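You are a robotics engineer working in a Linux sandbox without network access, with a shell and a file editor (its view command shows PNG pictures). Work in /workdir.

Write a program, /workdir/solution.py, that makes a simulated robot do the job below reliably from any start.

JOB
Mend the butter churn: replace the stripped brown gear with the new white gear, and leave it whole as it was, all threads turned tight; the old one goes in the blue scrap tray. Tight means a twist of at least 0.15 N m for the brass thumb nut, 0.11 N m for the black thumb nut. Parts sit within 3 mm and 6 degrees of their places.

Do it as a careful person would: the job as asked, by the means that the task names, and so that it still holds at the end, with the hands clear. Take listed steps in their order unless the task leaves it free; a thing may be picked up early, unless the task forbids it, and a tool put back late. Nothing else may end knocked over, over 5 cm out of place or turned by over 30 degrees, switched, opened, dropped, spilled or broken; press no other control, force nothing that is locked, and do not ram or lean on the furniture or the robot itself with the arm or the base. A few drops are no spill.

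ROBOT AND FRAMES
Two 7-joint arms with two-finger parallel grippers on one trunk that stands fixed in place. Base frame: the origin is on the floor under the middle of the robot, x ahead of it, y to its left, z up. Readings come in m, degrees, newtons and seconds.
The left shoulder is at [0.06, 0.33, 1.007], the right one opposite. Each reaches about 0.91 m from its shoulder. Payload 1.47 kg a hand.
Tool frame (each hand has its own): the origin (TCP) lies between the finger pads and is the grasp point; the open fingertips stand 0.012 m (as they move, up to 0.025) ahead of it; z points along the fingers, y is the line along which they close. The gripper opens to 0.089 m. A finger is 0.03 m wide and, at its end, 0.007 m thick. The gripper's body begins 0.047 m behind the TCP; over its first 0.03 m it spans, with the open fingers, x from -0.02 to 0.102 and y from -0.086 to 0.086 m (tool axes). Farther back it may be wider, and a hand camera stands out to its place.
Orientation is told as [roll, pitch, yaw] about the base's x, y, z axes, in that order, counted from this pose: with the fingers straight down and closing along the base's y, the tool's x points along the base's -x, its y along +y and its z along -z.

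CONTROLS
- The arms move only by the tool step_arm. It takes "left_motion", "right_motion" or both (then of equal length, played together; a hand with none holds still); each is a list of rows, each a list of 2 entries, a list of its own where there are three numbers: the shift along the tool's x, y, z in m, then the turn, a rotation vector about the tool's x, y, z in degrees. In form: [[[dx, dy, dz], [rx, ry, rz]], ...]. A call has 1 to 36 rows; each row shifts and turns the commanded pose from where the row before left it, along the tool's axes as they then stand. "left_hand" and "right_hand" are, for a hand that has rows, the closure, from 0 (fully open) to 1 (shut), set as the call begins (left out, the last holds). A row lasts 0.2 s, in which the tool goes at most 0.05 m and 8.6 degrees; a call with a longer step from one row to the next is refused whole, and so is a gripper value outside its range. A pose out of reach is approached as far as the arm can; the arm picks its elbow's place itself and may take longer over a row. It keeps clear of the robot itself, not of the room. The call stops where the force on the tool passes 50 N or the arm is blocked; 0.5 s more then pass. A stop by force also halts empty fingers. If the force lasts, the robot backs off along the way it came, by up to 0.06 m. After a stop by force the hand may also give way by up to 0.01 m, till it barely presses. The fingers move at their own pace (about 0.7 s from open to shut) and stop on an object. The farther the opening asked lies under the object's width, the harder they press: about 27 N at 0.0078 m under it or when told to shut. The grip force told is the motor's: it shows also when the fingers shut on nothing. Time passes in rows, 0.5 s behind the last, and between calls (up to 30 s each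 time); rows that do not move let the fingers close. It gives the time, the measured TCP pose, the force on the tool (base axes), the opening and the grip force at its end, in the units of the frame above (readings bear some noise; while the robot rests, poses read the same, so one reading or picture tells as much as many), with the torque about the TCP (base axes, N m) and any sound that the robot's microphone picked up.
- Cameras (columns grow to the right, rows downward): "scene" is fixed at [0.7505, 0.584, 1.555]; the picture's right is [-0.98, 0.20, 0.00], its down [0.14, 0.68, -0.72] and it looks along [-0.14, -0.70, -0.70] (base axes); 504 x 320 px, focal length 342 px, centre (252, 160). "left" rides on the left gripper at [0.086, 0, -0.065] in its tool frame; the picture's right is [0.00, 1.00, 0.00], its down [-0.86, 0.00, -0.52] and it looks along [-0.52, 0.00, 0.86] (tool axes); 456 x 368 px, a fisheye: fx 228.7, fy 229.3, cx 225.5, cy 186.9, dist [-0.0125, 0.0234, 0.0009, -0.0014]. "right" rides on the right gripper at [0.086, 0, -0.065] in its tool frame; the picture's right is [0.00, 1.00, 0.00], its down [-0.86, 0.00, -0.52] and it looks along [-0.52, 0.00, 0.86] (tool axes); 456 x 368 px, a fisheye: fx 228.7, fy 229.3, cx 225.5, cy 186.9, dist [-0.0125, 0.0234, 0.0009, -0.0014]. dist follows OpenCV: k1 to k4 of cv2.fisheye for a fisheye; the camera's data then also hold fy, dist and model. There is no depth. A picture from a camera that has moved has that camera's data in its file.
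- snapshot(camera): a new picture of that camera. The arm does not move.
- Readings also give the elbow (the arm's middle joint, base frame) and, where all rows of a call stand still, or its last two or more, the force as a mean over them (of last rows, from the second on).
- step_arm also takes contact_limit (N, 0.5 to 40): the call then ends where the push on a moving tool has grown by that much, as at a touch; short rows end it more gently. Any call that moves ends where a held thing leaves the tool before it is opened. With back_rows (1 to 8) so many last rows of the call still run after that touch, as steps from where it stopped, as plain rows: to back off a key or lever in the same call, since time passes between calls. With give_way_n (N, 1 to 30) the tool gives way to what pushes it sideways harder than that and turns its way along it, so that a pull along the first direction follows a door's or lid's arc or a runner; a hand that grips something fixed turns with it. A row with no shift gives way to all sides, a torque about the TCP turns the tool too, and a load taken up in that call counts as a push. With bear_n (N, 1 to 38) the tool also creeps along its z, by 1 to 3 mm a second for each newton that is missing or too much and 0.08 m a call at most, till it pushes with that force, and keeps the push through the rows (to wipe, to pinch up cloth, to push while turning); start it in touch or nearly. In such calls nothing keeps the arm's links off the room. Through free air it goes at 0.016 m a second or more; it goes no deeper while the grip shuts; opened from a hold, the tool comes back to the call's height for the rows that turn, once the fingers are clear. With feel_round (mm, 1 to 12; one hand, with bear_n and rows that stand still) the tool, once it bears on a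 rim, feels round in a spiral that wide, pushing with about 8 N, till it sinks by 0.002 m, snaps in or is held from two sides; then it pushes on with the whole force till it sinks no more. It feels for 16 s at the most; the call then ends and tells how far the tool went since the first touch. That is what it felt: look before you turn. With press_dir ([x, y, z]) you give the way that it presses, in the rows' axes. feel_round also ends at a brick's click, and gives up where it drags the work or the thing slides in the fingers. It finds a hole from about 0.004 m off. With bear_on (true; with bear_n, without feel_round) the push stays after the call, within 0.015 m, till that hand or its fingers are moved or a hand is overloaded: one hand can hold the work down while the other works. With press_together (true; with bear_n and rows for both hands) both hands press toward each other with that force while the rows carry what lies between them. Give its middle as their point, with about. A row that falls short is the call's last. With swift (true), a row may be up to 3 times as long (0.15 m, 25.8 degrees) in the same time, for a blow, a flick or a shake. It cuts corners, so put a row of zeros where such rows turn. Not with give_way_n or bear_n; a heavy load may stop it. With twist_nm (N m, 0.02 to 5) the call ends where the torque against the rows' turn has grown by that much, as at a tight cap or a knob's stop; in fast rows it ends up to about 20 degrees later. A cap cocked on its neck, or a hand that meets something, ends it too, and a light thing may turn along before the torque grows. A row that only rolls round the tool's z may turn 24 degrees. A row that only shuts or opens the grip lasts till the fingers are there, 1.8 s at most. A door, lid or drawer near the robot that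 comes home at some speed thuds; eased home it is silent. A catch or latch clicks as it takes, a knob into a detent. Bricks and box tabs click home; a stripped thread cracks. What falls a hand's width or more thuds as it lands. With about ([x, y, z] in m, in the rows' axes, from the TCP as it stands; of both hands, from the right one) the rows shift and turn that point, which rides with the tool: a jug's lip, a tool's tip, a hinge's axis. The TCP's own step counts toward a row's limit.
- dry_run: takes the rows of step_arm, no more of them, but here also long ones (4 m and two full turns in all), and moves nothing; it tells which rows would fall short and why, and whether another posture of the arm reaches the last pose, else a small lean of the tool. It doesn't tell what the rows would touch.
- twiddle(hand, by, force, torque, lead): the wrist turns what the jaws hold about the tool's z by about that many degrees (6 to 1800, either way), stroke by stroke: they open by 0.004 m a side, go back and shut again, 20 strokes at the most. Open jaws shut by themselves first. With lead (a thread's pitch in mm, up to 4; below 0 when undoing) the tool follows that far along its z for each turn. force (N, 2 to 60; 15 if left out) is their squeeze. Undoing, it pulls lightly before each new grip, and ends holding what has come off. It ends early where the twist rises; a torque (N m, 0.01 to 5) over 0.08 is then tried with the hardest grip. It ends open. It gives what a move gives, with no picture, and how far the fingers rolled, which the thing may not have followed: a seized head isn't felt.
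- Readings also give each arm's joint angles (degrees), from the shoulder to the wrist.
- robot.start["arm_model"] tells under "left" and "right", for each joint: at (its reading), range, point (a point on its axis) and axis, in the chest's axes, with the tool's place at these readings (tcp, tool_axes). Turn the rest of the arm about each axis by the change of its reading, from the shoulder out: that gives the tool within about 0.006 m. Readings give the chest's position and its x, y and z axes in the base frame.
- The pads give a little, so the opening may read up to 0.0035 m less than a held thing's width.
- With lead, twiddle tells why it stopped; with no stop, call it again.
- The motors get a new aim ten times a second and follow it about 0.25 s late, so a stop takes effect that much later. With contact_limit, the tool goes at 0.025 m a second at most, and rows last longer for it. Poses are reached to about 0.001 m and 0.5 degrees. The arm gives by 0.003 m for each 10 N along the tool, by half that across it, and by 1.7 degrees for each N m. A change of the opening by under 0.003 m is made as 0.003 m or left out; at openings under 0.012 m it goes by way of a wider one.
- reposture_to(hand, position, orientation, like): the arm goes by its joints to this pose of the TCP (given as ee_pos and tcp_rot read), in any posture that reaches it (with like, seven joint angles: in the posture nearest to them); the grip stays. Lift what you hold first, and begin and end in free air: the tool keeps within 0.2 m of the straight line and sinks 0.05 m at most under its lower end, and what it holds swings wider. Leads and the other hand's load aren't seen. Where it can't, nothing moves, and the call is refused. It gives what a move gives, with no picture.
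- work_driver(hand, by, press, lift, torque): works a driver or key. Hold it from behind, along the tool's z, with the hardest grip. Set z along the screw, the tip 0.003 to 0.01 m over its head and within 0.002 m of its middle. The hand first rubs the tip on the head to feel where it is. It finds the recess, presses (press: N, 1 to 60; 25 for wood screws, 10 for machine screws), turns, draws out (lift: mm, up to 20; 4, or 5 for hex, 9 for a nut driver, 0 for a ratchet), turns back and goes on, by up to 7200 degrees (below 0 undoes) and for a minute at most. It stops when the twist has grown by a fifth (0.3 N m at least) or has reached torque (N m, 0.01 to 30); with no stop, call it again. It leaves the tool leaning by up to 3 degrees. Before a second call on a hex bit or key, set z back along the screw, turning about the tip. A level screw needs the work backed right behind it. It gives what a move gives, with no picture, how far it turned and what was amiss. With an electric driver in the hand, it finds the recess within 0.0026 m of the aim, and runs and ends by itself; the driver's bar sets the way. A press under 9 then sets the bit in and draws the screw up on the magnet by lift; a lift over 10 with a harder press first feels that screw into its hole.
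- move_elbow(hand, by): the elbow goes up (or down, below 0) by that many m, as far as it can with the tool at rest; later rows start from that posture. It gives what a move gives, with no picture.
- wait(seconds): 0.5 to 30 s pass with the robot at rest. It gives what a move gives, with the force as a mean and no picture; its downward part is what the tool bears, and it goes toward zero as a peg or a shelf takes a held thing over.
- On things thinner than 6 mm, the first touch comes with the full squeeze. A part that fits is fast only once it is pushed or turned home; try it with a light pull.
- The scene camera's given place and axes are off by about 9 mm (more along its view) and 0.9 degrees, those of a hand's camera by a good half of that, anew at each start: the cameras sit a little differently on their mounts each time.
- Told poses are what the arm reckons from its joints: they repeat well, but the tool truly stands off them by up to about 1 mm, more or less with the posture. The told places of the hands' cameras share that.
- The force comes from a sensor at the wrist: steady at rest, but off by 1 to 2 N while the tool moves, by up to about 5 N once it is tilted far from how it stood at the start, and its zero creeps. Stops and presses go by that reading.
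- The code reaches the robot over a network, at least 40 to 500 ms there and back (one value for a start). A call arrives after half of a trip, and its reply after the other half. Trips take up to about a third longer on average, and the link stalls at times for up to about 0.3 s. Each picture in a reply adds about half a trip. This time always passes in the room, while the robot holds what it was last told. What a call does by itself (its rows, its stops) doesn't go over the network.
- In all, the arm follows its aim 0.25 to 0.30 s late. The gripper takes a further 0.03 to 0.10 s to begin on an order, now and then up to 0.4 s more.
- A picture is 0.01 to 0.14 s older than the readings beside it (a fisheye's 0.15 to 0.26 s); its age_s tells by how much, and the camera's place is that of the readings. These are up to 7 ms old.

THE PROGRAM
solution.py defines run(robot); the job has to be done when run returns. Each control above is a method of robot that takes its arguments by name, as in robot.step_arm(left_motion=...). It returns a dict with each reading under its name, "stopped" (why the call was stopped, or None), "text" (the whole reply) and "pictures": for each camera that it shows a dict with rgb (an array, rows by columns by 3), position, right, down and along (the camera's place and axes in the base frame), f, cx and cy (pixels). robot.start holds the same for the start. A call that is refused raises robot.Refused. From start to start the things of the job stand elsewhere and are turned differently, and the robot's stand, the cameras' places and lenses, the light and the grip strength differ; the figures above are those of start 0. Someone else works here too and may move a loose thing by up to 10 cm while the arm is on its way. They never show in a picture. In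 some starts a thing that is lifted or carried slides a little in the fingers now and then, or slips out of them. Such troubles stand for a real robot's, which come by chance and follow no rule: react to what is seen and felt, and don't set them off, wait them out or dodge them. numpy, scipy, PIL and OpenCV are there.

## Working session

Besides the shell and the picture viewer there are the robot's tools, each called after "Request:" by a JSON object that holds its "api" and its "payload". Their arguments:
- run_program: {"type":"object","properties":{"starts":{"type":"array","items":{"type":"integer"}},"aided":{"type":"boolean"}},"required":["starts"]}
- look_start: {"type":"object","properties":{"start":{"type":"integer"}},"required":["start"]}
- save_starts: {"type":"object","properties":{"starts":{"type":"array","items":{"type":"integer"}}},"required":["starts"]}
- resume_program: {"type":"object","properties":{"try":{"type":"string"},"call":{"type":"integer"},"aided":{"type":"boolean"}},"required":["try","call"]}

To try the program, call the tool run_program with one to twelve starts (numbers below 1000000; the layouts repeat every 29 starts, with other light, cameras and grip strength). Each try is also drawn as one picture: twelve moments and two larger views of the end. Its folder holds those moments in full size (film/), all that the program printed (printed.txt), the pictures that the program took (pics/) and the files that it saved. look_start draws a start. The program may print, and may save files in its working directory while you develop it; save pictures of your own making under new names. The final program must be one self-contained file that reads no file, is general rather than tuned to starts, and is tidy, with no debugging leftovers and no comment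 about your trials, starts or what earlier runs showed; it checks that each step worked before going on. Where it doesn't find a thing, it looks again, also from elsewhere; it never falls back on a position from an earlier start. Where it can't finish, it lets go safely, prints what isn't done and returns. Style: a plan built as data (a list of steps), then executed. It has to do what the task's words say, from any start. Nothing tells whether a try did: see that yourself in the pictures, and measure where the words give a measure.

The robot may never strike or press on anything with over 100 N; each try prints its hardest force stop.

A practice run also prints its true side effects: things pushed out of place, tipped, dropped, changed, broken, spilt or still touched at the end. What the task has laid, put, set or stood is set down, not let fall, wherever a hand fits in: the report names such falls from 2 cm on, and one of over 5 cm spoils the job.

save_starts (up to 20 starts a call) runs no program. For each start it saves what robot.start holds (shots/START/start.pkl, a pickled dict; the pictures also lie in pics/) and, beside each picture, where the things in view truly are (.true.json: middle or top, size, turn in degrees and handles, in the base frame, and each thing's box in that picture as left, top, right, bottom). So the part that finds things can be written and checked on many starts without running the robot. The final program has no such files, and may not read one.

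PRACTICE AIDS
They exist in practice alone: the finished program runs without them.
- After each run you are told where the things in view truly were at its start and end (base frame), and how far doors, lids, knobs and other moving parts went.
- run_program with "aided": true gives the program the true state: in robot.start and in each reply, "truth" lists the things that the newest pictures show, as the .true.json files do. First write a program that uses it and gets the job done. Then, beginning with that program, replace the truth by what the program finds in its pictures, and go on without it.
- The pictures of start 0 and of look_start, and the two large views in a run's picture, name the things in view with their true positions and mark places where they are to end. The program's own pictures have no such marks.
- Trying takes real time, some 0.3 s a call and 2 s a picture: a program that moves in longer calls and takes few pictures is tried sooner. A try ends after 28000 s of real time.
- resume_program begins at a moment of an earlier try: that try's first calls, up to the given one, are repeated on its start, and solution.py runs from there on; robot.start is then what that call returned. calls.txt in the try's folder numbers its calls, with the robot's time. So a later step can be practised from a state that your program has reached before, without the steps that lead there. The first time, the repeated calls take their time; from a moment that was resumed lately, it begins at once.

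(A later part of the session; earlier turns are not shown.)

```bash
cd /workdir && cat src/a_head.py src/b_things.py src/c_hand.py
```

```text
"""Mends the butter churn: takes it apart, swaps the gear and puts it together again.

Lengths are in m, angles in degrees.  A hand's pose is (x, y, z, yaw, lean x, lean y), where the lean
tells how far the fingers point away from straight down.  A thing's place is (x, y, z of its foot, yaw).
"""
from contextlib import suppress
from dataclasses import dataclass
from itertools import product

import cv2
import numpy as np
from scipy import ndimage
from scipy.optimize import least_squares
from scipy.spatial.transform import Rotation


class Trouble(Exception):
    """A step did not work."""


# ---------------------------------------------------------------- geometry

FINGERS_DOWN = np.diag([-1.0, 1.0, -1.0])
UP = np.array([0.0, 0.0, 1.0])


def norm(v):
    return np.linalg.norm(v, axis=-1)


def unit(v):
    return v / np.maximum(norm(v), 1e-9)[..., None]


def dot(a, b):
    return np.sum(a * b, -1, keepdims=True)


def wrap(angle, period=360.0):
    return (angle + period / 2) % period - period / 2


def heading(yaw):
    a = np.radians(yaw)
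    return np.stack([np.cos(a), np.sin(a), np.zeros_like(a)], -1)


def bearing(v):
    return np.degrees(np.arctan2(v[..., 1], v[..., 0]))


def turned(rotvec):
    return Rotation.from_rotvec(rotvec, degrees=True).as_matrix()


def yawed(yaw):
    return turned(np.multiply.outer(yaw, UP))


def axes_of(pose):
    """The tool's axes, as columns, at one pose or at many."""
    lean = np.stack([pose[..., 5], -pose[..., 4], np.zeros_like(pose[..., 4])], -1)
    return turned(lean) @ yawed(pose[..., 3]) @ FINGERS_DOWN


def pose_of(position, axes, near_yaw):
    z = axes[:, 2]
    lean = unit(z[:2]) * np.degrees(np.arctan2(norm(z[:2]), -z[2]))
    upright = turned([-lean[1], lean[0], 0.0]) @ axes @ FINGERS_DOWN
    return np.r_[position, near_yaw + wrap(bearing(upright[:, 0]) - near_yaw), lean]


def tool_pose(position, yaw, tilt=0.0):
    """Poses with a level closing line; a tilt swings the fingers toward the camera's side."""
    yaw = np.asarray(yaw, float)
    lean = -np.asarray(tilt, float)[..., None] * heading(yaw)[..., :2]
    return np.concatenate([position, yaw[..., None], lean], -1)


def shifted(pose, dx=0.0, dy=0.0, dz=0.0, yaw=0.0):
    return pose + np.array([dx, dy, dz, yaw, 0.0, 0.0])


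def point_of(place, x=0.0, z=0.0):
    """The point x along a thing's own axis and z over its foot."""
    return place[..., :3] + x * heading(place[..., 3]) + z * UP


def placed(points, place):
    """Points of a thing's frame in the base frame."""
    return points @ yawed(place[3]).T + place[:3]


def backed(poses, distance):
    """The poses drawn back along their fingers."""
    return poses - distance * np.concatenate([axes_of(poses)[..., 2], np.zeros_like(poses[..., :3])], -1)


def grid(low, high, cell, z=0.0):
    x, y = (np.arange(a, b, cell) for a, b in zip(low[:2], high[:2]))
    return np.stack(np.broadcast_arrays(x[:, None], y[None], z), -1)


def ramp(value, low, high):
    return np.clip((value - low) / (high - low), 0, 1)


def bell(value, spread):
    return np.exp(-0.5 * (value / spread) ** 2)


def sampled(poses, step, turn):
    """Poses along the straight legs between the given ones, without the first."""
    out = []
    for a, b in zip(poses, poses[1:]):
        angle = np.hypot(b[3] - a[3], norm(b[4:] - a[4:]))
        count = int(np.ceil(max(norm(b[:3] - a[:3]) / step, angle / turn, 1e-6)))
        out += [a + (b - a) * (i + 1) / count for i in range(count)]
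    return np.array(out)


def tips_ahead(opening):
    """How far the fingertips stand ahead of the TCP."""
    return float(np.interp(opening, [0.0, 0.022, 0.036, 0.06, 0.089], [0.0247, 0.025, 0.0243, 0.0212, 0.0126]))


# ---------------------------------------------------------------- the things of the job


@dataclass(frozen=True)
class Solid:
    """An upright prism with rounded corners; its middle lies x along the thing's own axis."""
    x: float
    length: float
    width: float
    corner: float
    bottom: float
    top: float

    def outline(self, spacing):
        """Points round its outline, and their outward normals."""
        a, b, r = self.length / 2 - self.corner, self.width / 2 - self.corner, self.corner
        corners = np.array([(a, -b, 0), (a, b, 0), (-a, b, 0), (-a, -b, 0), (a, -b, 0)])
        points, normals = [], []
        for k, (start, end) in enumerate(zip(corners, corners[1:])):
            side, arc = (int(np.ceil(length / spacing - 1e-6)) for length in (norm(end - start), np.pi / 2 * r))
            points += [start + (end - start) * (i + 0.5) / side for i in range(side)] + [end] * arc
            normals += [90.0 * k] * side + [90.0 * (k + (i + 0.5) / arc) for i in range(arc)]
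        normals = heading(np.array(normals))
        return np.array(points) + r * normals + [self.x, 0.0, 0.0], normals

    def shell(self, spacing):
        ring = self.outline(spacing)[0]
        return np.vstack([ring + self.bottom * UP, ring + self.top * UP])

    def distance(self, points):
        """Signed distance of points that are given in the thing's frame."""
        x = np.abs(points[..., 0] - self.x) - self.length / 2 + self.corner
        y = np.abs(points[..., 1]) - self.width / 2 + self.corner
        flat = np.hypot(np.maximum(x, 0), np.maximum(y, 0)) + np.minimum(np.maximum(x, y), 0) - self.corner
        high = np.maximum(points[..., 2] - self.top, self.bottom - points[..., 2])
        return np.hypot(np.maximum(flat, 0), np.maximum(high, 0)) + np.minimum(np.maximum(flat, high), 0)


def cylinder(diameter, bottom, top, x=0.0):
    return Solid(x, diameter, diameter, diameter / 2, bottom, top)


@dataclass(frozen=True)
class Mark:
    """A coloured piece of a thing, as the cameras see it."""
    solid: Solid
    colour: str
    weight: float = 1.0     # its part in the thing's score; below 0 where the colour is missing
    edge: str = "solid"     # the edge that stands out: all the "solid", its "far" side, its "top" face, or none


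@dataclass(frozen=True)
class Lie:
    """A way in which a part can come to rest: spun about its own z, then tipped over toward its x."""
    tip: float
    spin: float = 0.0
    grip: tuple = (0.0, 0.0, 0.0)       # where the fingers take it then, in its own frame


@dataclass(eq=False)
class Thing:
    name: str
    solids: tuple
    marks: tuple
    round: bool = False
    width: float = 0.0      # between the fingers, which take it round its own origin
    grip_z: float = 0.0     # height of the TCP over its foot
    slack: float = 0.012    # how far it can slide down between the fingers
    seat: tuple = ()        # x and z of its foot on the churn
    lift: float = 0.0       # how far it rises from its seat till it is free
    face: tuple = ()        # x and z of a point of its top that fingertips can touch
    lies: tuple = ()        # how it can lie after a fall, other than on its foot
    pitch: float = 0.0
    tight: float = 0.0
    where: str = "churn"    # or "table", "hand", "tray", "lost"
    place: np.ndarray = None

    @property
    def height(self):
        return max(solid.top for solid in self.solids)

    @property
    def tall(self):
        return self.height > 2 * self.radius

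    @property
    def radius(self):
        return max(abs(solid.x) + solid.length / 2 for solid in self.solids)

    def shell(self, spacing):
        return np.vstack([solid.shell(spacing) for solid in self.solids])

    def distance(self, points):
        points = (points - self.place[:3]) @ yawed(self.place[3])
        return np.min([solid.distance(points) for solid in self.solids], 0)


STUD_X, POST_X = -0.0315, 0.0315
JAR, LID = Solid(0.0, 0.116, 0.116, 0.025, 0.0, 0.135), cylinder(0.098, 0.135, 0.154)
HOUSING = Solid(0.0065, 0.108, 0.058, 0.011, 0.154, 0.172)
COVERED = Solid(0.0065, 0.108, 0.058, 0.011, 0.172, 0.182)
HANDLE = Solid(-0.092, 0.07, 0.018, 0.0, 0.15, 0.168)
STUD, POST = cylinder(0.005, 0.182, 0.191, STUD_X), cylinder(0.006, 0.172, 0.230, POST_X)
TRAY, TRAY_FLOOR = Solid(0.0, 0.11, 0.09, 0.014, 0.0, 0.022), 0.004
DISC, SHAFT = cylinder(0.047, 0.0, 0.008), cylinder(0.0205, 0.008, 0.045)
SQUARE = Solid(0.0, 0.014, 0.014, 0.0, 0.045, 0.060)
COVER = Solid(0.0, 0.108, 0.058, 0.011, 0.0, 0.010)
HUB, ARM = cylinder(0.03, 0.0, 0.019), Solid(0.036, 0.042, 0.014, 0.0, 0.0, 0.009)
KNOB = cylinder(0.02, 0.012, 0.042, 0.067)
BRASS, BLACK = cylinder(0.024, 0.0, 0.015), cylinder(0.025, 0.0, 0.016)


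def make_things():
    gear = dict(solids=(DISC, SHAFT, SQUARE), round=True, width=0.0205, grip_z=0.046, slack=0.024,
                seat=(POST_X, 0.160), lift=0.070, face=(0.0, SQUARE.top), lies=(Lie(108.0, 0.0, (0.0, 0.0, 0.035)),))
    bore = Mark(cylinder(0.0093, SQUARE.top, SQUARE.top), "black", 0.0, "top")
    nut = dict(round=True, grip_z=0.028, lift=0.009, lies=(Lie(90.0, 0.0, (0.0, 0.0, 0.008)),))
    by_knob = (KNOB.x, 0.0, 0.03)
    opened = (Mark(HOUSING, "red", 1.3, "far"), Mark(cylinder(DISC.width, 0.16, HOUSING.top, POST_X), "red", -0.4, ""))
    things = [
        Thing("churn", (JAR, LID, HOUSING, HANDLE, STUD, POST), opened, width=0.058, grip_z=0.184, where="table"),
        Thing("tray", (TRAY,), (Mark(TRAY, "blue"),), where="table"),
        Thing("white gear", marks=(Mark(DISC, "grey"), bore), where="table", **gear),
        Thing("brown gear", marks=(Mark(DISC, "amber"), bore), **gear),
        Thing("cover", (COVER,), (Mark(COVER, "red"), Mark(cylinder(0.016, 0.0, 0.005, 0.025), "red", -0.2, "")),
              width=0.058, grip_z=0.0235, slack=0.009, seat=(HOUSING.x, HOUSING.top), lift=0.058,
              face=(-0.011, COVER.top)),
        Thing("crank", (HUB, ARM, KNOB), (Mark(HUB, "grey", 0.5, "top"), Mark(ARM, "grey", 0.3, "top"),
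                                          Mark(KNOB, "amber", 0.4)),
              width=0.03, grip_z=0.028, seat=(POST_X, 0.202), lift=0.028, face=(0.0, HUB.top),
              lies=(Lie(90.0, 90.0, by_knob), Lie(90.0, -90.0, by_knob), Lie(160.0, 180.0, (0.0, 0.0, 0.01)))),
        Thing("brass nut", (BRASS,), (Mark(BRASS, "brass"),), width=0.024, seat=(STUD_X, 0.182),
              face=(0.0, BRASS.top), pitch=0.0008, tight=0.15, **nut),
        Thing("black nut", (BLACK,), (Mark(BLACK, "black"),), width=0.025, seat=(POST_X, 0.221),
              face=(0.0, BLACK.top), pitch=0.001, tight=0.11, **nut)]
    return {thing.name: thing for thing in things}
# ---------------------------------------------------------------- a hand and its arm

FULL_OPENING = 0.0888
STILL = [[0.0, 0.0, 0.0], [0.0, 0.0, 0.0]]
CAMERA_AT = np.array([0.086, 0.0, -0.065])
WRIST_RANGE = 155.0
BULGE = (0.085, 0.047)      # offset and radius with which the forearm stands out sideways at elbow and wrist
ELBOW_ROOM = 0.013
NO_LOAD = np.zeros((0, 4))


def load_of(thing, place, pose):
    """Small balls, in the tool's axes, round a thing that is held at this pose."""
    points = (placed(thing.shell(0.012), place) - pose[:3]) @ axes_of(pose)
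    return np.c_[points, np.full(len(points), 0.001)]


class Hand:
    """Moves one hand, keeps track of its commanded pose and knows the arm's shape."""

    def __init__(self, robot, side):
        self.robot, self.side, self.reply = robot, side, robot.start
        self.sign = 1.0 if side == "left" else -1.0
        self.model = robot.start["arm_model"][side]
        self.chest = np.array(robot.start["chest position"])
        points, tcp = np.array(self.model["point"]), np.array(self.model["tcp"])
        self.shoulder = points[0] + self.chest
        self.upper, self.fore = norm(points[3] - points[0]), norm(points[4] - points[3])
        self.length = float((tcp - points[4]) @ np.array(self.model["tool_axes"][2]))
        self.offset = np.sqrt(norm(tcp - points[4]) ** 2 - self.length ** 2)
        self.rest = tool_pose(np.r_[self.shoulder[:2] + [0.33, -0.05 * self.sign], self.shoulder[2] + 0.12], 180.0)
        self.aim = self.rest.copy()
        self.aim = self.pose
        self.mount, self.calibrated = np.zeros(7), False
        self.held, self.hold, self.way, self.load = None, None, None, NO_LOAD

    def reading(self, name):
        return np.array(self.reply[f"{self.side}_{name}"], float)

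    @property
    def pose(self):
        axes = Rotation.from_euler("xyz", self.reading("tcp_rot"), degrees=True).as_matrix() @ FINGERS_DOWN
        return pose_of(self.reading("ee_pos"), axes, self.aim[3])

    @property
    def opening(self):
        return float(self.reading("gripper_width"))

    def outward(self, position):
        """The yaw at which the wrist is in the middle of its range, with the camera facing the robot."""
        return 180.0 + bearing(position[..., :3] - self.shoulder)

    def wrist_yaw(self, position, yaw):
        middle = self.outward(position)
        return middle + wrap(yaw - middle)

    def take(self, thing, way):
        """Notes where in the hand a thing lies, from its place and the hand's pose."""
        pose = self.pose
        self.held, self.way, thing.where = thing, way, "hand"
        self.hold = np.r_[(thing.place[:3] - pose[:3]) @ yawed(pose[3]), thing.place[3] - pose[3]]
        self.load = load_of(thing, thing.place, pose)

    def give_up(self, where):
        """Notes that the held thing is now elsewhere, at the place where the hand has it."""
        self.held.place, self.held.where = self.held_place, where
        self.held, self.load = None, NO_LOAD

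    @property
    def held_place(self):
        pose = self.pose
        return np.r_[placed(self.hold[:3], pose), pose[3] + self.hold[3]]

    def pose_for(self, place, yaw):
        """The pose, at a yaw of the hand, that brings the held thing's foot to a place."""
        return tool_pose(place[:3] - yawed(yaw) @ self.hold[:3], yaw, self.way.tilt)

    def play(self, rows, opening=None, **options):
        if opening is not None:
            options[f"{self.side}_hand"] = float(np.clip(1 - opening / FULL_OPENING, 0, 1))
        self.reply = self.robot.step_arm(**{f"{self.side}_motion": rows}, **options)
        return self.reply["stopped"]

    def move(self, *poses, step=0.035, turn=8.0, settle=0, opening=None, **options):
        """Goes through the poses; tells why it stopped, if it did.  Rows are cut to the robot's resolution."""
        targets = sampled([self.aim, *poses], step, turn)
        for first in range(0, len(targets), 32):
            chunk, rows = targets[first:first + 32], []
            start, position, axes = self.aim, self.aim[:3], axes_of(self.aim)
            for target in chunk:
                shift = np.round(axes.T @ (target[:3] - position), 4)
                rotvec = np.round(Rotation.from_matrix(axes.T @ axes_of(target)).as_rotvec(degrees=True), 1)
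                position, axes = position + axes @ shift, axes @ turned(rotvec)
                rows.append([shift.tolist(), rotvec.tolist()])
            last = first + 32 >= len(targets)
            stopped = self.play(rows + [STILL] * (settle if last else 0), opening, **options)
            self.aim = pose_of(position, axes, chunk[-1][3])
            if stopped:
                self.resume_from(np.vstack([start, chunk]))
                return stopped
            if last:
                error = self.pose - self.aim
                astray = norm(error[:3]) > 0.003 or norm(error[3:]) > 1.5
                self.aim = self.aim + error * (1.0 if astray else 0.3 if settle and not options else 0.0)
        return None

    def resume_from(self, path):
        """After a stop the commanded pose lies on the path as far as the tool got, or is the measured one."""
        path = sampled(list(path), 0.0002, 1.0)
        self.aim = path[np.argmin(norm(path[:, :3] - self.reading("ee_pos")))]
        if "row's line" not in self.reply["text"] or norm(self.aim[:3] - self.pose[:3]) > 0.003:
            self.aim = self.pose

    def feel(self, dz, force, step=0.003):
        """Goes up or down slowly; tells whether it met something."""
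        return bool(self.move(shifted(self.aim, dz=dz), step=step, contact_limit=force))

    def grip(self, opening):
        self.play([STILL], opening)
        return self.opening

    def comply(self, rows, **options):
        """Stands for so many rows and gives way to what the fingers close on or push in."""
        self.play([STILL] * rows, give_way_n=1, **options)
        self.aim = self.pose

    def roll(self, yaw, rate=23.0, settle=0, **options):
        """Rolls the upright hand to a yaw; tells whether it was stopped."""
        count = int(np.ceil(abs(yaw - self.aim[3]) / rate)) or 1
        turns = np.diff(np.round(np.linspace(0, self.aim[3] - yaw, count + 1), 1))
        rows = [[[0.0, 0.0, 0.0], [0.0, 0.0, float(turn)]] for turn in turns]
        before = self.reading("joint angles")[6]
        stopped = self.play(rows + [STILL] * settle, **options)
        if stopped or options:
            self.aim = shifted(self.aim, yaw=self.sign * (self.reading("joint angles")[6] - before))
            self.aim = self.pose    # its yaw counts whole turns as the wrist's joint does
        else:
            self.aim = shifted(self.aim, yaw=-turns.sum())
        return bool(stopped)

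    def chain(self, joints, pose):
        """At these joint angles: a point on each joint's axis, the axes, the TCP, and its way and turn to a pose."""
        turn, shift, points, axes = np.eye(3), self.chest, [], []
        for angle, at, point, axis in zip(joints, *(np.array(self.model[k]) for k in ("at", "point", "axis"))):
            points, axes = points + [turn @ point + shift], axes + [turn @ axis]
            step = turned(unit(axis) * (angle - at))
            turn, shift = turn @ step, turn @ (point - step @ point) + shift
        tcp, tool = turn @ self.model["tcp"] + shift, turn @ np.array(self.model["tool_axes"]).T
        miss = np.r_[pose[:3] - tcp, Rotation.from_matrix(axes_of(pose) @ tool.T).as_rotvec()]
        return np.array(points), np.array(axes), tcp, miss

    def posture(self, pose, twist, near):
        """The joint angles, near the given ones, that reach a pose with the upper arm's joint at a twist."""
        def misses(change):
            return np.r_[self.chain(near + change, pose)[3], 1e-3 * (near[2] + change[2] - twist), 1e-5 * change]

        return near + least_squares(misses, np.zeros(7)).x

    def reposture(self, pose, joints):
        angles = Rotation.from_matrix(axes_of(pose) @ FINGERS_DOWN).as_euler("xyz", degrees=True)
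        self.reply = self.robot.reposture_to(hand=self.side, position=pose[:3].tolist(), orientation=angles.tolist(),
                                             like=joints.tolist())
        self.aim = pose.copy()
        if norm(self.pose[:3] - pose[:3]) > 0.01:
            self.aim = self.pose
            raise Trouble(f"the {self.side} arm did not get into its posture")

    def straighten(self):
        """Goes to the rest pose with the elbow up, in the plane of shoulder and wrist."""
        self.reposture(self.rest, self.posture(self.rest, 0.0, [0.0, -10.0, 0.0, 110.0, 0.0, 80.0, 0.0]))

    def elbow_room(self, joints, poses, wall):
        """How far the forearm stays from the side wall, and the elbow from swinging wide, along these poses.

        The robot follows them with the least motion of its joints.
        """
        room = np.inf
        for pose in poses:
            points, axes, tcp, miss = self.chain(joints, pose)
            rates = np.c_[np.cross(axes, tcp - points), axes]
            joints = joints + np.degrees(rates @ np.linalg.solve(rates.T @ rates + 0.0004 * np.eye(6), miss))
            bulges = (points + BULGE[0] * self.sign * axes)[[3, 5]]
            aside = (points[3] - self.shoulder) @ unit(np.cross(UP, points[5] - self.shoulder))
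            room = min(room, bulges[:, 1].min() - BULGE[1] - wall, 0.185 - abs(aside))
        return room

    def set_elbow(self, path, wall):
        """Turns the elbow about the resting tool first, if it would swing too far on a path; tells its room then."""
        poses, joints = sampled([self.aim, *path, path[-1]], 0.02, 5.0), self.reading("joint angles")
        room = self.elbow_room(joints, poses, wall)
        if room > ELBOW_ROOM:
            return room
        twists = joints[2] / 2 + np.arange(-40, 41, 10)
        rooms = [self.elbow_room(self.posture(self.aim, twist, joints), poses, wall) for twist in twists]
        best = np.argmax(np.minimum(rooms, 2 * ELBOW_ROOM) - np.abs(twists - joints[2]) / 8000)
        if rooms[best] > room + 0.003:
            stages = int(abs(twists[best] - joints[2]) / 24) + 1      # in one long swing the tool would sag
            with suppress(self.robot.Refused):
                for twist in np.linspace(joints[2], twists[best], stages + 1)[1:]:
                    self.reposture(self.aim, self.posture(self.aim, twist, joints))
        return self.elbow_room(self.reading("joint angles"), poses, wall)

    def limbs(self, poses):
        """For many poses: how much reach is to spare, the wrist, the forearm's way and the wrist's outer side."""
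        z = axes_of(poses)[:, :, 2]
        flange = poses[:, :3] - self.length * z
        forearm, side = unit(flange - self.shoulder) - 0.25 * UP, unit(np.cross(UP, flange - self.shoulder))
        for _ in range(4):
            hinge = np.cross(forearm, z)
            hinge = unit(hinge * np.sign(dot(hinge, side)) + 0.15 * (side - z * dot(side, z)))
            wrist = flange - self.offset * np.cross(z, hinge)
            span = norm(wrist - self.shoulder)
            line = (wrist - self.shoulder) / span[:, None]
            cosine = (self.fore ** 2 + span ** 2 - self.upper ** 2) / (2 * self.fore * span)
            dip = (np.arccos(np.clip(cosine, -1, 1)) + 0.22)[:, None]
            forearm = line * np.cos(dip) - unit(UP - line * line[:, 2:]) * np.sin(dip)
        awkward = (dot(hinge, side)[:, 0] < 0.5) | (np.abs(poses[:, 3] - self.outward(poses)) > WRIST_RANGE + 10)
        return np.where(awkward, -1.0, self.upper + self.fore - span), wrist, forearm, self.sign * hinge

    def spheres(self, poses, opening, load):
        """For many poses: the reach to spare and balls that enclose arm, hand and load (in tool axes)."""
        spare, wrist, forearm, outer = self.limbs(poses)
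        tip, half = tips_ahead(opening), opening / 2
        balls = [(0.093, 0, -0.075, 0.026), (0.06, 0, -0.105, 0.015), (-0.045, 0, -0.11, 0.027),
                 (0, 0, -0.17, 0.045), (0, 0, -0.21, 0.045), (0, 0, -0.25, 0.045), *load]
        for s in (1, -1):
            balls += [(x, s * (half + 0.004), tip - back, 0.008) for x in (-0.008, 0.008) for back in (0.008, 0.026)]
            balls += [(0, s * (half + 0.016), -0.03, 0.018), (0, s * (0.046 + half / 2), -0.058, 0.018),
                      (0, s * 0.02, -0.08, 0.036), (0, s * 0.015, -0.12, 0.04)]
        balls = np.array(balls, float)
        centres = poses[:, None, :3] + np.einsum("nij,kj->nki", axes_of(poses), balls[:, :3])
        arm = np.array([(0, -0.015, 0.048), (0, 0.04, 0.05), (0, *BULGE), (0.06, 0.09, 0.035), (0.12, 0.075, 0.035),
                        (0.18, 0.035, 0.048), (0.25, 0, 0.056), (0.32, 0, 0.058), (self.fore, *BULGE)])
        limbs = wrist[:, None] - arm[:, :1] * forearm[:, None] + arm[:, 1:2] * outer[:, None]
        link = (wrist + poses[:, :3] - 0.18 * axes_of(poses)[:, :, 2])[:, None] / 2
        return spare, np.concatenate([centres, limbs, link], 1), np.r_[balls[:, 3], arm[:, 2], 0.045]
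```

```bash
cd /workdir && cat src/d_vision.py src/e_room.py
```

```text
# ---------------------------------------------------------------- seeing

# Colours are told against the table's wood.  Each has a contrast, for edges, and a share from 0 to 1, for areas.
COLOURS = {
    "red": ((1, -1, 0), lambda r, g, b: ramp(1 - g / r, 0.14, 0.26) * ramp(b / g, 0.6, 0.85)),
    "blue": ((-1, 0, 1), lambda r, g, b: ramp(1 - r / g, 0.13, 0.22) * ramp(1 - r / b, 0.3, 0.4)),
    "brass": ((0, 1, -1), lambda r, g, b: ramp(1 - b / g, 0.18, 0.32)),
    "amber": ((1, 0, -1), lambda r, g, b: ramp(1 - b / g, 0.04, 0.11)),
    "grey": ((-1, 0, 1), lambda r, g, b: ramp(1 - r / b, 0.05, 0.13) * ramp(r / g, 0.7, 0.85)),
    "black": ((-1, 0, 0), lambda r, g, b: ramp(0.85 - r, 0.0, 0.25) * ramp(1 - r / b, 0.05, 0.13)),
    "wood": ((0, 0, 0), lambda r, g, b: ramp(0.11 - np.hypot(1 - r / g, 1 - b / g), 0.0, 0.06))}
CAMERA_SLANT = 31.2     # between the hand camera's view and the fingers
FREE_VIEW = 40.0        # the fingers hide what lies farther than this from their own direction
MOUNT_SPREAD = [0.005] * 3 + [0.5] * 3 + [0.3]


def wood_colour(rgb):
    """The colour of the largest warm area of a picture."""
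    pixels = cv2.blur(rgb, (5, 5))[::4, ::4].reshape(-1, 3)
    pixels = pixels[(pixels[:, 1] > 50) & (pixels[:, 1] > 0.72 * pixels[:, 0]) & (pixels[:, 2] > 0.6 * pixels[:, 1])]
    hues = pixels[:, ::2] / pixels[:, 1:2]
    warmth = hues[:, 0] - hues[:, 1]
    chosen = warmth > np.quantile(warmth, 0.8)
    for _ in range(4):
        chosen = norm(hues - np.median(hues[chosen], 0)) < 0.06
    hue = np.median(hues[chosen], 0)
    return np.median(pixels[chosen, 1]) * np.array([hue[0], 1.0, hue[1]])


class View:
    """A picture of a hand's camera.

    The mount corrects the camera's told place: a shift, a turn and the pixels by which blur eats into outlines.
    """

    def __init__(self, picture, mount, free=FREE_VIEW):
        self.picture, self.mount, self.free = picture, mount, free
        self.position = np.array(picture["position"])
        self.axes = Rotation.from_matrix(np.array([picture[k] for k in ("right", "down", "along")]).T).as_matrix()
        rgb = picture["rgb"].astype(np.float32)
        self.tint = (rgb / wood_colour(rgb)).astype(np.float32)
        self.hidden = np.zeros(rgb.shape[:2], np.uint8)

    @property
    def eye(self):
        return self.position + self.axes @ self.mount[:3]

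    def rays(self, points):
        return (points - self.eye) @ self.axes @ turned(self.mount[3:6])

    def pixels(self, points):
        rays, lens = self.rays(points), self.picture
        angle = np.arctan2(norm(rays[..., :2]), rays[..., 2])
        radius = angle * np.polyval([*lens["dist"][::-1], 1.0], angle ** 2)
        return unit(rays[..., :2]) * radius[..., None] * [lens["f"], lens["fy"]] + [lens["cx"], lens["cy"]]

    def shows(self, points):
        rays = self.rays(points)
        inside = norm(rays[..., :2]) < 1.6 * rays[..., 2]
        inside &= CAMERA_SLANT + np.degrees(np.arctan2(rays[..., 1], rays[..., 2])) < self.free
        return inside & (read(1.0 - self.hidden, self.pixels(points)) > 0.99)

    def silhouette(self, shells):
        """What these convex bodies cover in the picture."""
        mask = np.zeros_like(self.hidden)
        for shell in shells:
            if np.all(self.rays(shell)[:, 2] > 0):
                cv2.fillConvexPoly(mask, cv2.convexHull((8 * self.pixels(shell)).astype(np.int32)), 1, shift=3)
        return mask

    def hide(self, things):
        """Marks what these things cover, so that it isn't taken for something else."""
        shells = [placed(solid.shell(0.005), thing.place) for thing in things for solid in thing.solids]
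        self.hidden = cv2.dilate(self.silhouette(shells), np.ones((5, 5), np.uint8))

    def contrast(self, colour):
        return self.tint @ np.array(COLOURS[colour][0], np.float32)

    def share(self, colour):
        return COLOURS[colour][1](*cv2.split(cv2.GaussianBlur(self.tint, (0, 0), 0.8) + 0.03))

    def plan(self, colour, cells):
        """The share of a colour at each of these points, and 0 where they can't be seen."""
        return read(self.share(colour), self.pixels(cells)) * self.shows(cells)


def read(image, pixels):
    """The image's values between its pixels, and 0 outside it."""
    return ndimage.map_coordinates(image, [pixels[..., 1], pixels[..., 0]], order=1, output=np.float32)


def search(views, marks, cells, yaws, allowed=True):
    """The score and the place, among level cells and yaws, at which the marks stand out best."""
    marks = [mark for mark in marks if mark.weight]
    cell = cells[1, 0, 0] - cells[0, 0, 0]
    half = np.ceil((max(abs(mark.solid.x) + mark.solid.length / 2 for mark in marks) + 0.015) / cell) * cell
    window = grid([-half] * 2, [half + cell / 2] * 2, cell)
    plans = [[view.plan(mark.colour, cells + mark.solid.top * UP) for mark in marks] for view in views]
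    best = (-np.inf, None)
    for yaw in yaws:
        scores = np.zeros((len(views),) + cells.shape[:2])
        for k, mark in enumerate(marks):
            distance = mark.solid.distance(window @ yawed(yaw) + mark.solid.top * UP)
            inside, ring = distance <= 1e-9, (distance > 0.003) & (distance < 0.014)
            kernel = mark.weight * (inside / inside.sum() - (mark.weight > 0) * ring / ring.sum())
            scores += [cv2.filter2D(plan[k], -1, kernel, borderType=cv2.BORDER_CONSTANT) for plan in plans]
        score = (0.7 * scores.max(0) + 0.3 * scores.mean(0)) * allowed
        at = np.unravel_index(np.argmax(score), score.shape)
        best = max(best, (score[at], np.r_[cells[at], yaw]), key=lambda pair: pair[0])
    return best


def edges(view, marks, place, span):
    """Rows of: outline point in the thing's frame, the edge found near it, the edge's normal and its weight."""
    turn, found = yawed(place[3]), []
    steps = np.arange(-span - 1.0, span + 1.01, 0.25)
    for mark in (mark for mark in marks if mark.edge):
        points, normals = mark.solid.outline(min(0.002, mark.solid.length / 8))
        facing = np.sum(normals * ((view.eye - place[:3]) @ turn - points), 1) > 0
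        points[:, 2] = np.where(facing & (mark.edge == "solid"), mark.solid.bottom, mark.solid.top)
        world = placed(points, place)
        pixels = view.pixels(world)
        along = unit(view.pixels(world + 1e-4 * np.cross(UP, normals) @ turn.T) - pixels)
        across = np.stack([-along[:, 1], along[:, 0]], 1)
        profile = read(view.contrast(mark.colour), pixels[:, None] + steps[:, None] * across[:, None])
        fall = ndimage.gaussian_filter1d(profile, 3.0, axis=1, order=1, mode="nearest") * (4 if mark.weight < 0 else -4)
        peak = 1 + np.argmax(fall[:, 1:-1] * (1 - 0.4 * (steps[1:-1] / steps[-1]) ** 2), 1)
        before, top, after = (fall[np.arange(len(peak)), peak + k] for k in (-1, 0, 1))
        bend = np.minimum(before + after - 2 * top, -1e-9)
        offset = steps[peak] + 0.25 * np.clip((before - after) / (2 * bend), -1, 1)
        weight = ramp(top, 0.01, 0.05) * (np.abs(offset) <= span)
        seen = view.shows(world) & ~(facing & (mark.edge == "far"))
        found.append(np.c_[points, pixels + offset[:, None] * across, across, weight][seen])
    return np.vstack(found)


def fit(views, marks, place, free=(0, 1, 3), spans=(5, 3, 1.5), seen=()):
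    """Moves a place till the marks' outlines lie on edges; gives it, and the share of the outlines that does so.

    Given the places at which the views have each seen the thing, it begins there and corrects their mount too.
    """
    free, start, place, mount = list(free), place, place.copy(), views[0].mount
    scale = np.r_[np.array([0.01, 0.01, 0.01, 10.0])[free], MOUNT_SPREAD if seen else []]

    def misses(x):
        place[free] = start[free] + (x * scale)[:len(free)]
        if seen:
            mount[:] = (x * scale)[len(free):]
        return np.concatenate([np.sum((view.pixels(placed(e[:, :3], place)) - e[:, 3:5]) * e[:, 5:7], 1)
                               for view, e in zip(views, found)]) - mount[6]

    x = np.r_[np.zeros(len(free)), mount if seen else []] / scale
    for span, places in zip(spans, [seen] + [()] * len(spans)):
        found = [edges(view, marks, at, span) for view, at in zip(views, places or [place] * len(views))]
        weights = np.concatenate([e[:, 7] for e in found])
        if weights.sum() < 6:
            return start, 0.0
        x = least_squares(lambda x: np.r_[misses(x) * weights, 0.5 * x], x, loss="soft_l1", f_scale=0.15 * span).x
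        off = misses(x)
    return place, float(np.mean((np.abs(off) < 1.2) * weights))


def best_lie(view, thing, ground):
    """The lie, and the place under its grip, at which a thing's silhouette best covers its colours on some ground."""
    def centre(mask):
        moments = cv2.moments(mask)
        return np.array([moments["m10"], moments["m01"]]) / max(moments["m00"], 1.0)

    patch = np.max([view.share(mark.colour) for mark in thing.marks if mark.weight > 0], 0)
    patch *= view.silhouette([ground]) * (1 - view.hidden)
    slope = np.diff(view.pixels(thing.place[:3] + 0.001 * np.tri(3, k=-1)), axis=0)
    best = (-1.0, None, None)
    for lie, yaw in product(thing.lies, np.arange(0.0, 360.0, 6.0)):
        turn = turned([0.0, lie.tip, 0.0]) @ yawed(lie.spin)
        shells = [(solid.shell(0.004) - lie.grip) @ turn.T for solid in thing.solids]
        place, lowest = np.r_[thing.place[:3], yaw], np.vstack(shells)[:, 2].min()
        for _ in range(3):
            mask = view.silhouette([placed(shell - lowest * UP, place) for shell in shells])
            place[:2] += 0.001 * (centre(patch) - centre(mask)) @ np.linalg.inv(slope)
        overlap = np.minimum(mask, patch).sum() / max(np.maximum(mask, patch).sum(), 1.0)
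        best = max(best, (overlap, lie, place), key=lambda entry: entry[0])
    return best[1:]


def shows_hole(view, nut):
    """Whether the middle of a nut's upper face is dark, as it is when the nut lies upside down."""
    def brightness(diameter):
        ring = placed(cylinder(diameter, nut.height, nut.height).shell(0.001), nut.place)
        return np.median(read(view.tint[..., 1], view.pixels(ring)))

    return brightness(0.002) < 0.6 * brightness(0.013)
# ---------------------------------------------------------------- room to move

CELL = 0.005
MAP_LOW, MAP_HIGH = np.array([0.25, -1.0]), np.array([1.3, 1.0])
MARGIN = 0.015          # wanted between the arm and everything else
ROOMY = 0.012           # needed where the place can be chosen
LEAST_GAP = 0.003
ALL_ROUND = np.arange(0.0, 360.0, 10.0)


@dataclass(frozen=True)
class Grip:
    """A way to hold a thing: with the fingers tilted, and drawn back so that only their tips take it."""
    hand: Hand
    tilt: float = 0.0
    back: float = 0.0

    @property
    def reach(self):
        """About how far from the shoulder it has a thing on the table."""
        return self.hand.upper + self.hand.fore + self.hand.offset - 0.012 + 0.22 * np.sin(np.radians(self.tilt))


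class Room:
    """The table top and what stands on and round it; finds poses and paths that keep clear."""

    def __init__(self, things):
        self.things = things
        self.table_z = self.inland = self.open = self.wall = None

    def cells(self):
        return grid(MAP_LOW, MAP_HIGH, CELL, self.table_z)

    def map_table(self, views):
        """Takes the wood that the views show for the table top.  Behind and beside it things may stand."""
        cells = self.cells()
        wood = np.max([view.plan("wood", cells) for view in views], 0) > 0.5
        labels, _ = ndimage.label(ndimage.binary_opening(wood, iterations=4))
        table = (labels == 1 + np.argmax(np.bincount(labels.ravel())[1:])).astype(np.uint8)
        hull = cv2.fillConvexPoly(np.zeros_like(table), cv2.convexHull(cv2.findNonZero(table)), 1)
        for thing in self.standing():
            table[norm(cells[..., :2] - thing.place[:2]) < thing.radius + 0.025] = 1
        table = ndimage.binary_fill_holes(table & hull)
        beside = ~table.any(0) & table.any(1)[:, None]
        blocked = ~table & (np.maximum.accumulate(table, 0) | beside)
        self.inland = CELL * ndimage.distance_transform_edt(table)
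        self.open = CELL * (ndimage.distance_transform_edt(~blocked) - ndimage.distance_transform_edt(blocked))
        self.wall = cells[0, table.sum(0) > 20, 1].min()

    @staticmethod
    def read(field, points):
        index = (points[..., :2] - MAP_LOW) / CELL
        return ndimage.map_coordinates(field, [index[..., 0], index[..., 1]], order=1, mode="nearest")

    def standing(self, ignore=()):
        return [thing for thing in self.things.values()
                if thing.place is not None and thing.where not in ("hand", "lost") and thing not in ignore]

    def gaps(self, hand, poses, opening, load, ignore=()):
        """For many poses: how far arm, hand and load stay from everything, and from the end of the reach."""
        spare, centres, radii = hand.spheres(poses, opening, load)
        height, fine = centres[..., 2] - self.table_z, radii < 0.01       # fingertips and load may touch the table
        board = 0.94 * self.read(self.open, centres - 0.35 * height[..., None] * [1.0, 0.0, 0.0])
        gap = np.min([np.maximum(board, height - 0.3), centres[..., 1] - self.wall, height + 0.05 * fine], 0)
        for thing in self.standing(ignore):
            near = norm(centres - thing.place[:3] - thing.height / 2 * UP) < thing.radius + thing.height / 2 + 0.1
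            gap[near] = np.minimum(gap[near], thing.distance(centres[near]))
        return np.minimum(np.minimum((gap - radii).min(1), 3 * spare), 0.05)

    def access(self, hand, poses, thing, load=NO_LOAD):
        """The gaps of open fingers that come down on a thing, or leave it, at these poses."""
        opening, tray = wide_for(thing), self.things["tray"]
        ignore = [thing, tray] if norm(poses[0, :2] - tray.place[:2]) < 0.02 else [thing]
        ways = np.vstack([poses, backed(poses, 0.03), backed(poses, 0.06), shifted(poses, dz=0.03)])
        return self.gaps(hand, ways, opening, load, ignore).reshape(4, -1).min(0)

    def route(self, hand, goal, opening, ignore=(), rolling=False):
        """Poses that lead the hand to the goal by a short and clear way, or None.

        Where it can't leave or arrive at its own yaw, it does so rolling from or to the middle of the wrist's range.
        """
        def gaps(poses):
            return self.gaps(hand, poses, opening, hand.load, ignore)

        def vias(pose):
            inward = unit((hand.shoulder - pose[:3]) * [1, 1, 0])
            heights = {max(pose[2], z) for z in (pose[2] + 0.02, *(self.table_z + np.arange(0.12, 0.45, 0.06)))}
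            yaws = [pose[3], hand.outward(pose)] if rolling else [pose[3]]
            poses = np.array([np.r_[(pose[:3] + pull * inward)[:2], z, yaw, pose[4:]]
                              for yaw, z, pull in product(yaws, sorted({pose[2], *heights}), (0.0, 0.04, 0.09, 0.16))])
            return [0] + [k for k in np.flatnonzero(gaps(poses) > LEAST_GAP) if k], poses

        def length(a, b):
            return max(norm(b[:3] - a[:3]), 0.002 * norm(b[3:] - a[3:])) + 0.3 * norm(b[:3] - a[:3])

        def penalty(a, b):
            key = (a.tobytes(), b.tobytes())
            if key not in known:
                poses = sampled([a, b], 0.01, 6.0)
                gap = gaps(poses)
                away = np.stack([norm(poses[:, :3] - end[:3]) for end in (start, goal)], 1)
                need = np.minimum(MARGIN, np.min(ends - 0.001 + 0.2 * away, 1))
                risky = np.any(gap < np.minimum(need, LEAST_GAP))
                off_table = (self.read(self.inland, poses) < 0.02).mean() * length(a, b) * (hand.held is not None)
                known[key] = np.inf if risky else 40 * np.max(need - gap, initial=0) + 2 * off_table
            return known[key]

        start, known, best = hand.aim, {}, (np.inf, None)
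        ends = gaps(np.array([start, goal]))
        (firsts, leaving), (seconds, arriving) = vias(start), vias(goal)
        paths = [[start, leaving[i], arriving[k], goal] for i, k in product(firsts, seconds)]
        for cost, path in sorted(((sum(map(length, p, p[1:])), p) for p in paths), key=lambda pair: pair[0]):
            for a, b in [path[:2], path[2:], path[1:3]]:
                cost += penalty(a, b) if cost < best[0] else 0.0
            best = min(best, (cost, path[1:]), key=lambda pair: pair[0])
        return best[1] if best[1] or rolling else self.route(hand, goal, opening, ignore, rolling=True)

    def viewpoint(self, hand, thing, points, yaw, height):
        """A pose, near a yaw, from which the hand's camera sees these points of a thing from about overhead."""
        target = (points.min(0) + points.max(0)) / 2
        radial = unit((target - hand.shoulder) * [1, 1, 0])
        turn, lean, aside, back, extra = np.array(list(product(
            np.arange(-90, 91, 22.5), (0, 12, 24, 36), (0.02, 0.05, 0.09), (0, 0.04, 0.09, 0.15), (0, 0.04)))).T
        poses = np.c_[np.zeros((len(turn), 3)), hand.wrist_yaw(target, yaw + turn), lean[:, None] * radial[:2]]
        offset = -aside[:, None] * heading(poses[:, 3]) - back[:, None] * radial
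        eyes = target + offset + (height + extra)[:, None] * UP
        poses[:, :3] = eyes - axes_of(poses) @ CAMERA_AT
        rays = np.einsum("nki,nij->nkj", points - eyes[:, None], axes_of(poses))
        angles = np.degrees(np.arctan2(-rays[..., 0], rays[..., 2]))
        cut = np.mean((angles < -11) | (angles > free_view(hand) - 2) | (np.abs(rays[..., 1]) > rays[..., 2]), 1)
        sight = points[None, ::4, None] + np.linspace(0, 1, 12)[:, None] * (eyes[:, None] - points[::4])[:, :, None]
        others = [t for t in self.standing([thing]) if thing.where != "churn" and t.name == "churn"]
        hidden = sum(np.any(t.distance(sight) < 0.012, 2).mean(1) for t in others)
        cost = 8 * (cut + hidden) + 10 * norm(offset) + lean / 40 + np.abs(turn) / 60 + 5 * extra
        cost[self.gaps(hand, poses, hand.opening, hand.load) < MARGIN] = np.inf
        if not np.isfinite(cost.min()):
            raise Trouble(f"the {hand.side} hand can't get a view of the {thing.name}")
        return poses[np.argmin(cost)]

    def grasp(self, grip, thing, place, need=ROOMY, yaws=ALL_ROUND):
        """The best pose with which a grip takes or leaves a thing at a place, and the room there; else None."""
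        hand, yaws = grip.hand, grip.hand.wrist_yaw(place, np.asarray(yaws, float))
        poses = tool_pose(np.tile(point_of(place, z=thing.grip_z), (len(yaws), 1)), yaws, np.full(len(yaws), grip.tilt))
        poses = backed(poses, grip.back)
        tips = tips_ahead(thing.width) * np.cos(np.radians(grip.tilt)) + 0.015 * abs(np.sin(np.radians(grip.tilt)))
        poses[:, 2] = np.maximum(poses[:, 2], place[2] + tips + 0.002)
        gaps = self.access(hand, poses, thing, hand.load if hand.held is thing else NO_LOAD)
        best = np.argmax(np.minimum(gaps, 0.03) - np.abs(yaws - hand.outward(place)) / 18000 - (gaps < need))
        return (poses[best], min(gaps[best], 0.03)) if gaps[best] >= need else (None, 0.0)

    def spots(self, thing, near, grips):
        """Free places on the table that these grips may reach, the best first."""
        spots = self.cells()[::3, ::3].reshape(-1, 3)
        inland = self.read(self.inland, spots) - 0.6 * thing.radius
        spare = np.min([grip.reach - norm(spots[:, :2] - grip.hand.shoulder[:2]) for grip in grips], 0)
        cost = 0.5 * norm(spots[:, :2] - near[:2]) + 2 * np.maximum(0.05 - inland, 0) + 2 * np.maximum(0.035 - spare, 0)
        cost[(inland < 0.02) | (spare < 0)] = np.inf
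        for other in self.standing([thing]):
            distance = np.min([other.distance(spots + z * UP) for z in (0.0, 0.16)], 0) - 0.6 * thing.radius
            wanted = 0.1 if other.height > 0.05 else 0.05
            cost += np.where(distance > 0.025, 2 * np.maximum(wanted - distance, 0), np.inf)
        best = np.argsort(cost)[:np.isfinite(cost).sum()]
        return np.c_[spots, np.zeros(len(spots))][np.r_[best[:80], best[80::3]]]


def wide_for(thing):
    return min(thing.width + 0.026, 0.086)


def free_view(hand):
    """The angle from the fingers' direction up to which neither they nor their load hide the view."""
    rays = hand.load[:, :3] - CAMERA_AT
    return float(np.min(np.degrees(np.arctan2(-rays[:, 0], rays[:, 2])) - 2, initial=FREE_VIEW))
```

```bash
cd /workdir && cat src/f_eyes.py src/h_run.py
```

```text
# ---------------------------------------------------------------- finding the things

SURVEY = [(0.57, -0.33, 30.0), (0.57, -0.11, 30.0), (0.57, 0.11, 30.0),     # x, y and tilt of the right hand
          (0.68, 0.02, 40.0), (0.70, -0.18, 40.0), (0.70, -0.34, 40.0), (0.48, -0.2, 30.0)]
SEEN = 0.42             # the least score of a thing that is there
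STANDING = 0.87         # and of one that stands on its foot, seen from close by


class Scout:
    """Moves the hands through free air and keeps the things' places up to date."""

    def __init__(self, robot):
        self.robot, self.things = robot, make_things()
        self.churn, self.tray = self.things["churn"], self.things["tray"]
        self.cover, self.crank = self.things["cover"], self.things["crank"]
        self.left, self.right = Hand(robot, "left"), Hand(robot, "right")
        self.room, self.upright = Room(self.things), Grip(self.right)
        self.crank_turn, self.overviews = 0.0, []

    def check(self, hand, stopped=None):
        """Makes sure that a move went through and that the hand still has its load."""
        thing = hand.held
        if thing and abs(hand.opening - thing.width) > 0.005:
            hand.give_up("lost")
            hand.grip(wide_for(thing))
            hand.feel(0.03, 5, step=0.005)
            raise Trouble(f"the {thing.name} has slipped out of the {hand.side} hand")
        if stopped:
            raise Trouble(f"the {hand.side} hand was stopped: {stopped}")

    def go(self, hand, goal, opening=None, ignore=(), settle=0):
        if not hand.held and hand.reading("grip_force") > 5:
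            hand.grip(hand.opening + 0.02)
        other = self.left if hand is self.right else self.right
        if goal is not hand.rest and norm(other.aim[:3] - other.rest[:3]) > 0.01:
            self.go(other, other.rest)
        path = self.room.route(hand, goal, max(hand.opening, opening or 0.0), ignore)
        if path is None or hand.set_elbow(path, self.room.wall) < -0.005:
            hand.feel(0.015, 5, step=0.005)     # so that the next attempt begins higher up
            raise Trouble(f"the {hand.side} hand has no clear way")
        self.check(hand, hand.move(*path, opening=opening, settle=settle))

    def snap(self, hand):
        return View(self.robot.snapshot(camera=hand.side)["pictures"][hand.side], hand.mount, free_view(hand))

    def marks(self, thing):
        if thing is not self.churn or self.cover.where != "churn":
            return thing.marks
        marks = [Mark(COVERED, "red", 0.9, "far")]
        for nut in (nut for nut in self.things.values() if nut.pitch and nut.where == "churn"):
            x, z = nut.seat
            marks.append(Mark(cylinder(nut.width, z, z + nut.height, x), nut.marks[0].colour, 0.2, ""))
        return marks

    def seat_of(self, thing):
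        turn = self.crank_turn if thing is self.crank else 0.0
        return np.r_[point_of(self.churn.place, *thing.seat), self.churn.place[3] + turn]

    def note(self, thing, place):
        """Notes a thing's place, and that of what it carries."""
        for other in self.things.values():
            if thing is self.tray and other.where == "tray":
                other.place[:2] += place[:2] - thing.place[:2]
        thing.place = place
        for other in self.things.values():
            if thing is self.churn and other.where == "churn":
                other.place = self.seat_of(other)

    def spot(self, thing, views, cells, least=SEEN):
        """Looks for a thing on the table in these views; gives its place, or None."""
        bare = [t for t in self.things.values() if t.where == thing.name or t is self.tray and thing.where == "lost"]
        for view in views:
            view.hide([] if thing is self.churn else self.room.standing([thing, *bare]))
        allowed = np.min([norm(cells - hand.shoulder) for hand in (self.left, self.right)], 0) < 1.1
        if self.room.inland is not None:
            allowed &= self.room.read(self.room.inland, cells) > 0
        yaws = [0.0] if thing.round else np.arange(0.0, 180.0 if thing is self.tray else 360.0, 7.5)
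        if thing is self.churn and thing.place is not None:
            yaws = thing.place[3] + np.arange(-60.0, 61.0, 7.5)
        score, place = search(views, self.marks(thing), cells, yaws, allowed)
        return place if score > least else None

    def overview(self, index):
        x, y, tilt = SURVEY[index]
        pose = tool_pose(np.array([x, y, self.right.shoulder[2] + 0.14]), 180.0, tilt)
        if self.room.inland is None:
            self.check(self.right, self.right.move(pose, settle=1))
        else:
            self.go(self.right, pose, settle=1)
        return self.snap(self.right)

    def survey(self):
        """Looks over the table for its height and extent, the churn, the tray and the new gear."""
        views = self.overviews = [self.overview(index) for index in range(3)]

        def agreement(z):
            blue = np.sort([view.plan("blue", grid(MAP_LOW, MAP_HIGH, 0.01, z)) for view in views], 0)
            return blue[-2].sum() / (blue[-1].sum() + 10)

        self.room.table_z = max(np.arange(0.5, 0.95, 0.01), key=agreement) - TRAY.top / 2
        self.find(self.churn, views)
        place, _ = fit(views, self.marks(self.churn), self.churn.place, free=(0, 1, 2, 3), spans=(8, 5, 3, 2))
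        self.room.table_z = place[2]
        self.note(self.churn, place)
        self.read_table()

    def read_table(self):
        self.find(self.tray, self.overviews)
        self.room.map_table(self.overviews)
        self.find(self.things["white gear"], self.overviews)

    def find(self, thing, views=()):
        """Searches the whole table, in the given views and then from more and more viewpoints."""
        views = list(views)
        for index in range(len(views), len(SURVEY) + 1):
            place = self.spot(thing, views, self.room.cells()) if len(views) > 1 else None
            if place is not None:
                return self.note(thing, place)
            views += [self.overview(index)] if index < len(SURVEY) else []
        raise Trouble(f"the {thing.name} is nowhere to be seen")

    def locate(self, hand, thing, yaw=None, height=0.19):
        """Takes a close look at a thing, till it is seen where it was last noted; gives that view."""
        marks = self.marks(thing)
        for _ in range(4):
            points = placed(np.vstack([mark.solid.shell(0.012) for mark in marks if mark.edge]), thing.place)
            wanted = hand.outward(thing.place) if yaw is None else yaw
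            self.go(hand, self.room.viewpoint(hand, thing, points, wanted, height), settle=1)
            view = self.snap(hand)
            place = self.spot(thing, [view], self.round_about(thing, 0.19))
            if place is None:
                self.find(thing)
                continue
            moved = norm(place[:2] - thing.place[:2])
            place, share = fit([view], marks, place, free=(0, 1) if thing.round else (0, 1, 3))
            self.note(thing, place)
            if moved < 0.02 and (share > 0.3 or not hand.calibrated or thing.where == "lost"):
                return view
        raise Trouble(f"the {thing.name} can't be made out")

    def round_about(self, thing, distance):
        return grid(thing.place - distance, thing.place + distance, 0.002, self.room.table_z)

    def hand_near(self, thing):
        return self.left if thing.place[1] > 0.2 else self.right

    def lie_of(self, thing):
        """Finds a part that has fallen; tells how it lies and where to take it, unless it stands on its foot."""
        try:
            view = self.locate(self.hand_near(thing), thing, height=0.16)
        except Trouble:
            self.find(thing)
            raise
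        if thing.lies and self.spot(thing, [view], self.round_about(thing, 0.12), STANDING) is None:
            ground = self.round_about(thing, max(thing.radius, thing.height) + 0.012)
            return best_lie(view, thing, ground[self.room.read(self.room.inland, ground) > 0.005])
        if thing.pitch and shows_hole(view, thing):
            return Lie(180.0), thing.place
        return None, thing.place

    def in_place(self, hand, thing):
        """Whether the hand's camera, from where it is, sees a thing's outline where it was noted."""
        place, share = fit([self.snap(hand)], thing.marks, thing.place, spans=(12, 6, 3))
        return share > 0.3 and norm(place[:2] - thing.place[:2]) < 0.012

    def calibrate(self, hand, thing, free=(0, 1, 3)):
        """Finds how the hand's camera sits on its mount, from several views of one thing."""
        views, places = [], []
        for turn, height in ((0, 0.3), (-80, 0.19), (0, 0.17), (80, 0.19)):
            views.append(self.locate(hand, thing, hand.outward(thing.place) + turn, height))
            places.append(thing.place)
        place, share = fit(views, self.marks(thing), thing.place, free, (5, 3, 1.5, 1.5), places)
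        if share < 0.7 or np.abs(hand.mount[:3]).max() > 0.025 or np.ptp(places, axis=0)[:2].max() > 0.03:
            hand.mount[:] = 0
            raise Trouble(f"the views of the {thing.name} don't agree")
        self.note(thing, place)
        hand.calibrated = True
        return views
PLAN = [
    ("straighten the arms", Job.get_ready),
    ("survey the table", Job.survey),
    ("measure the churn", Job.take_measure),
    ("take off the black nut", Job.remove, "black nut"),
    ("take off the crank", Job.remove, "crank"),
    ("take off the brass nut", Job.remove, "brass nut"),
    ("take off the cover", Job.remove, "cover"),
    ("put the brown gear in the tray", Job.scrap, "brown gear"),
    ("fit the white gear", Job.install, "white gear"),
    ("stand the churn where it stood", Job.restore_churn),
    ("fit the cover", Job.install, "cover"),
    ("stand the churn where it stood", Job.restore_churn),
    ("screw on the brass nut", Job.install, "brass nut"),
    ("fit the crank", Job.install, "crank"),
    ("screw on the black nut", Job.install, "black nut"),
    ("point the crank as it was", Job.point_crank),
    ("take the hands away", Job.clear_hands)]
WIND_UP = [
    ("set down what is held", Job.empty_hands),
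    ("let go", Job.let_go),
    ("take the hands away", Job.clear_hands)]
ATTEMPTS = 6


def attempt(job, title, step, *arguments):
    """Tells whether a step went through."""
    try:
        step(job, *arguments)
        return True
    except Exception as trouble:
        print(f"Trouble at '{title}': {trouble}")
        return False


def run(robot):
    job = Job(robot)
    for number, entry in enumerate(PLAN):
        if not any(attempt(job, entry[0], Job.recover) and attempt(job, *entry) for _ in range(ATTEMPTS)):
            for closing in WIND_UP:
                attempt(job, *closing)
            print("Not done:", "; ".join(title for title, *_ in PLAN[number:]))
            return
    print("The churn is mended.")
```

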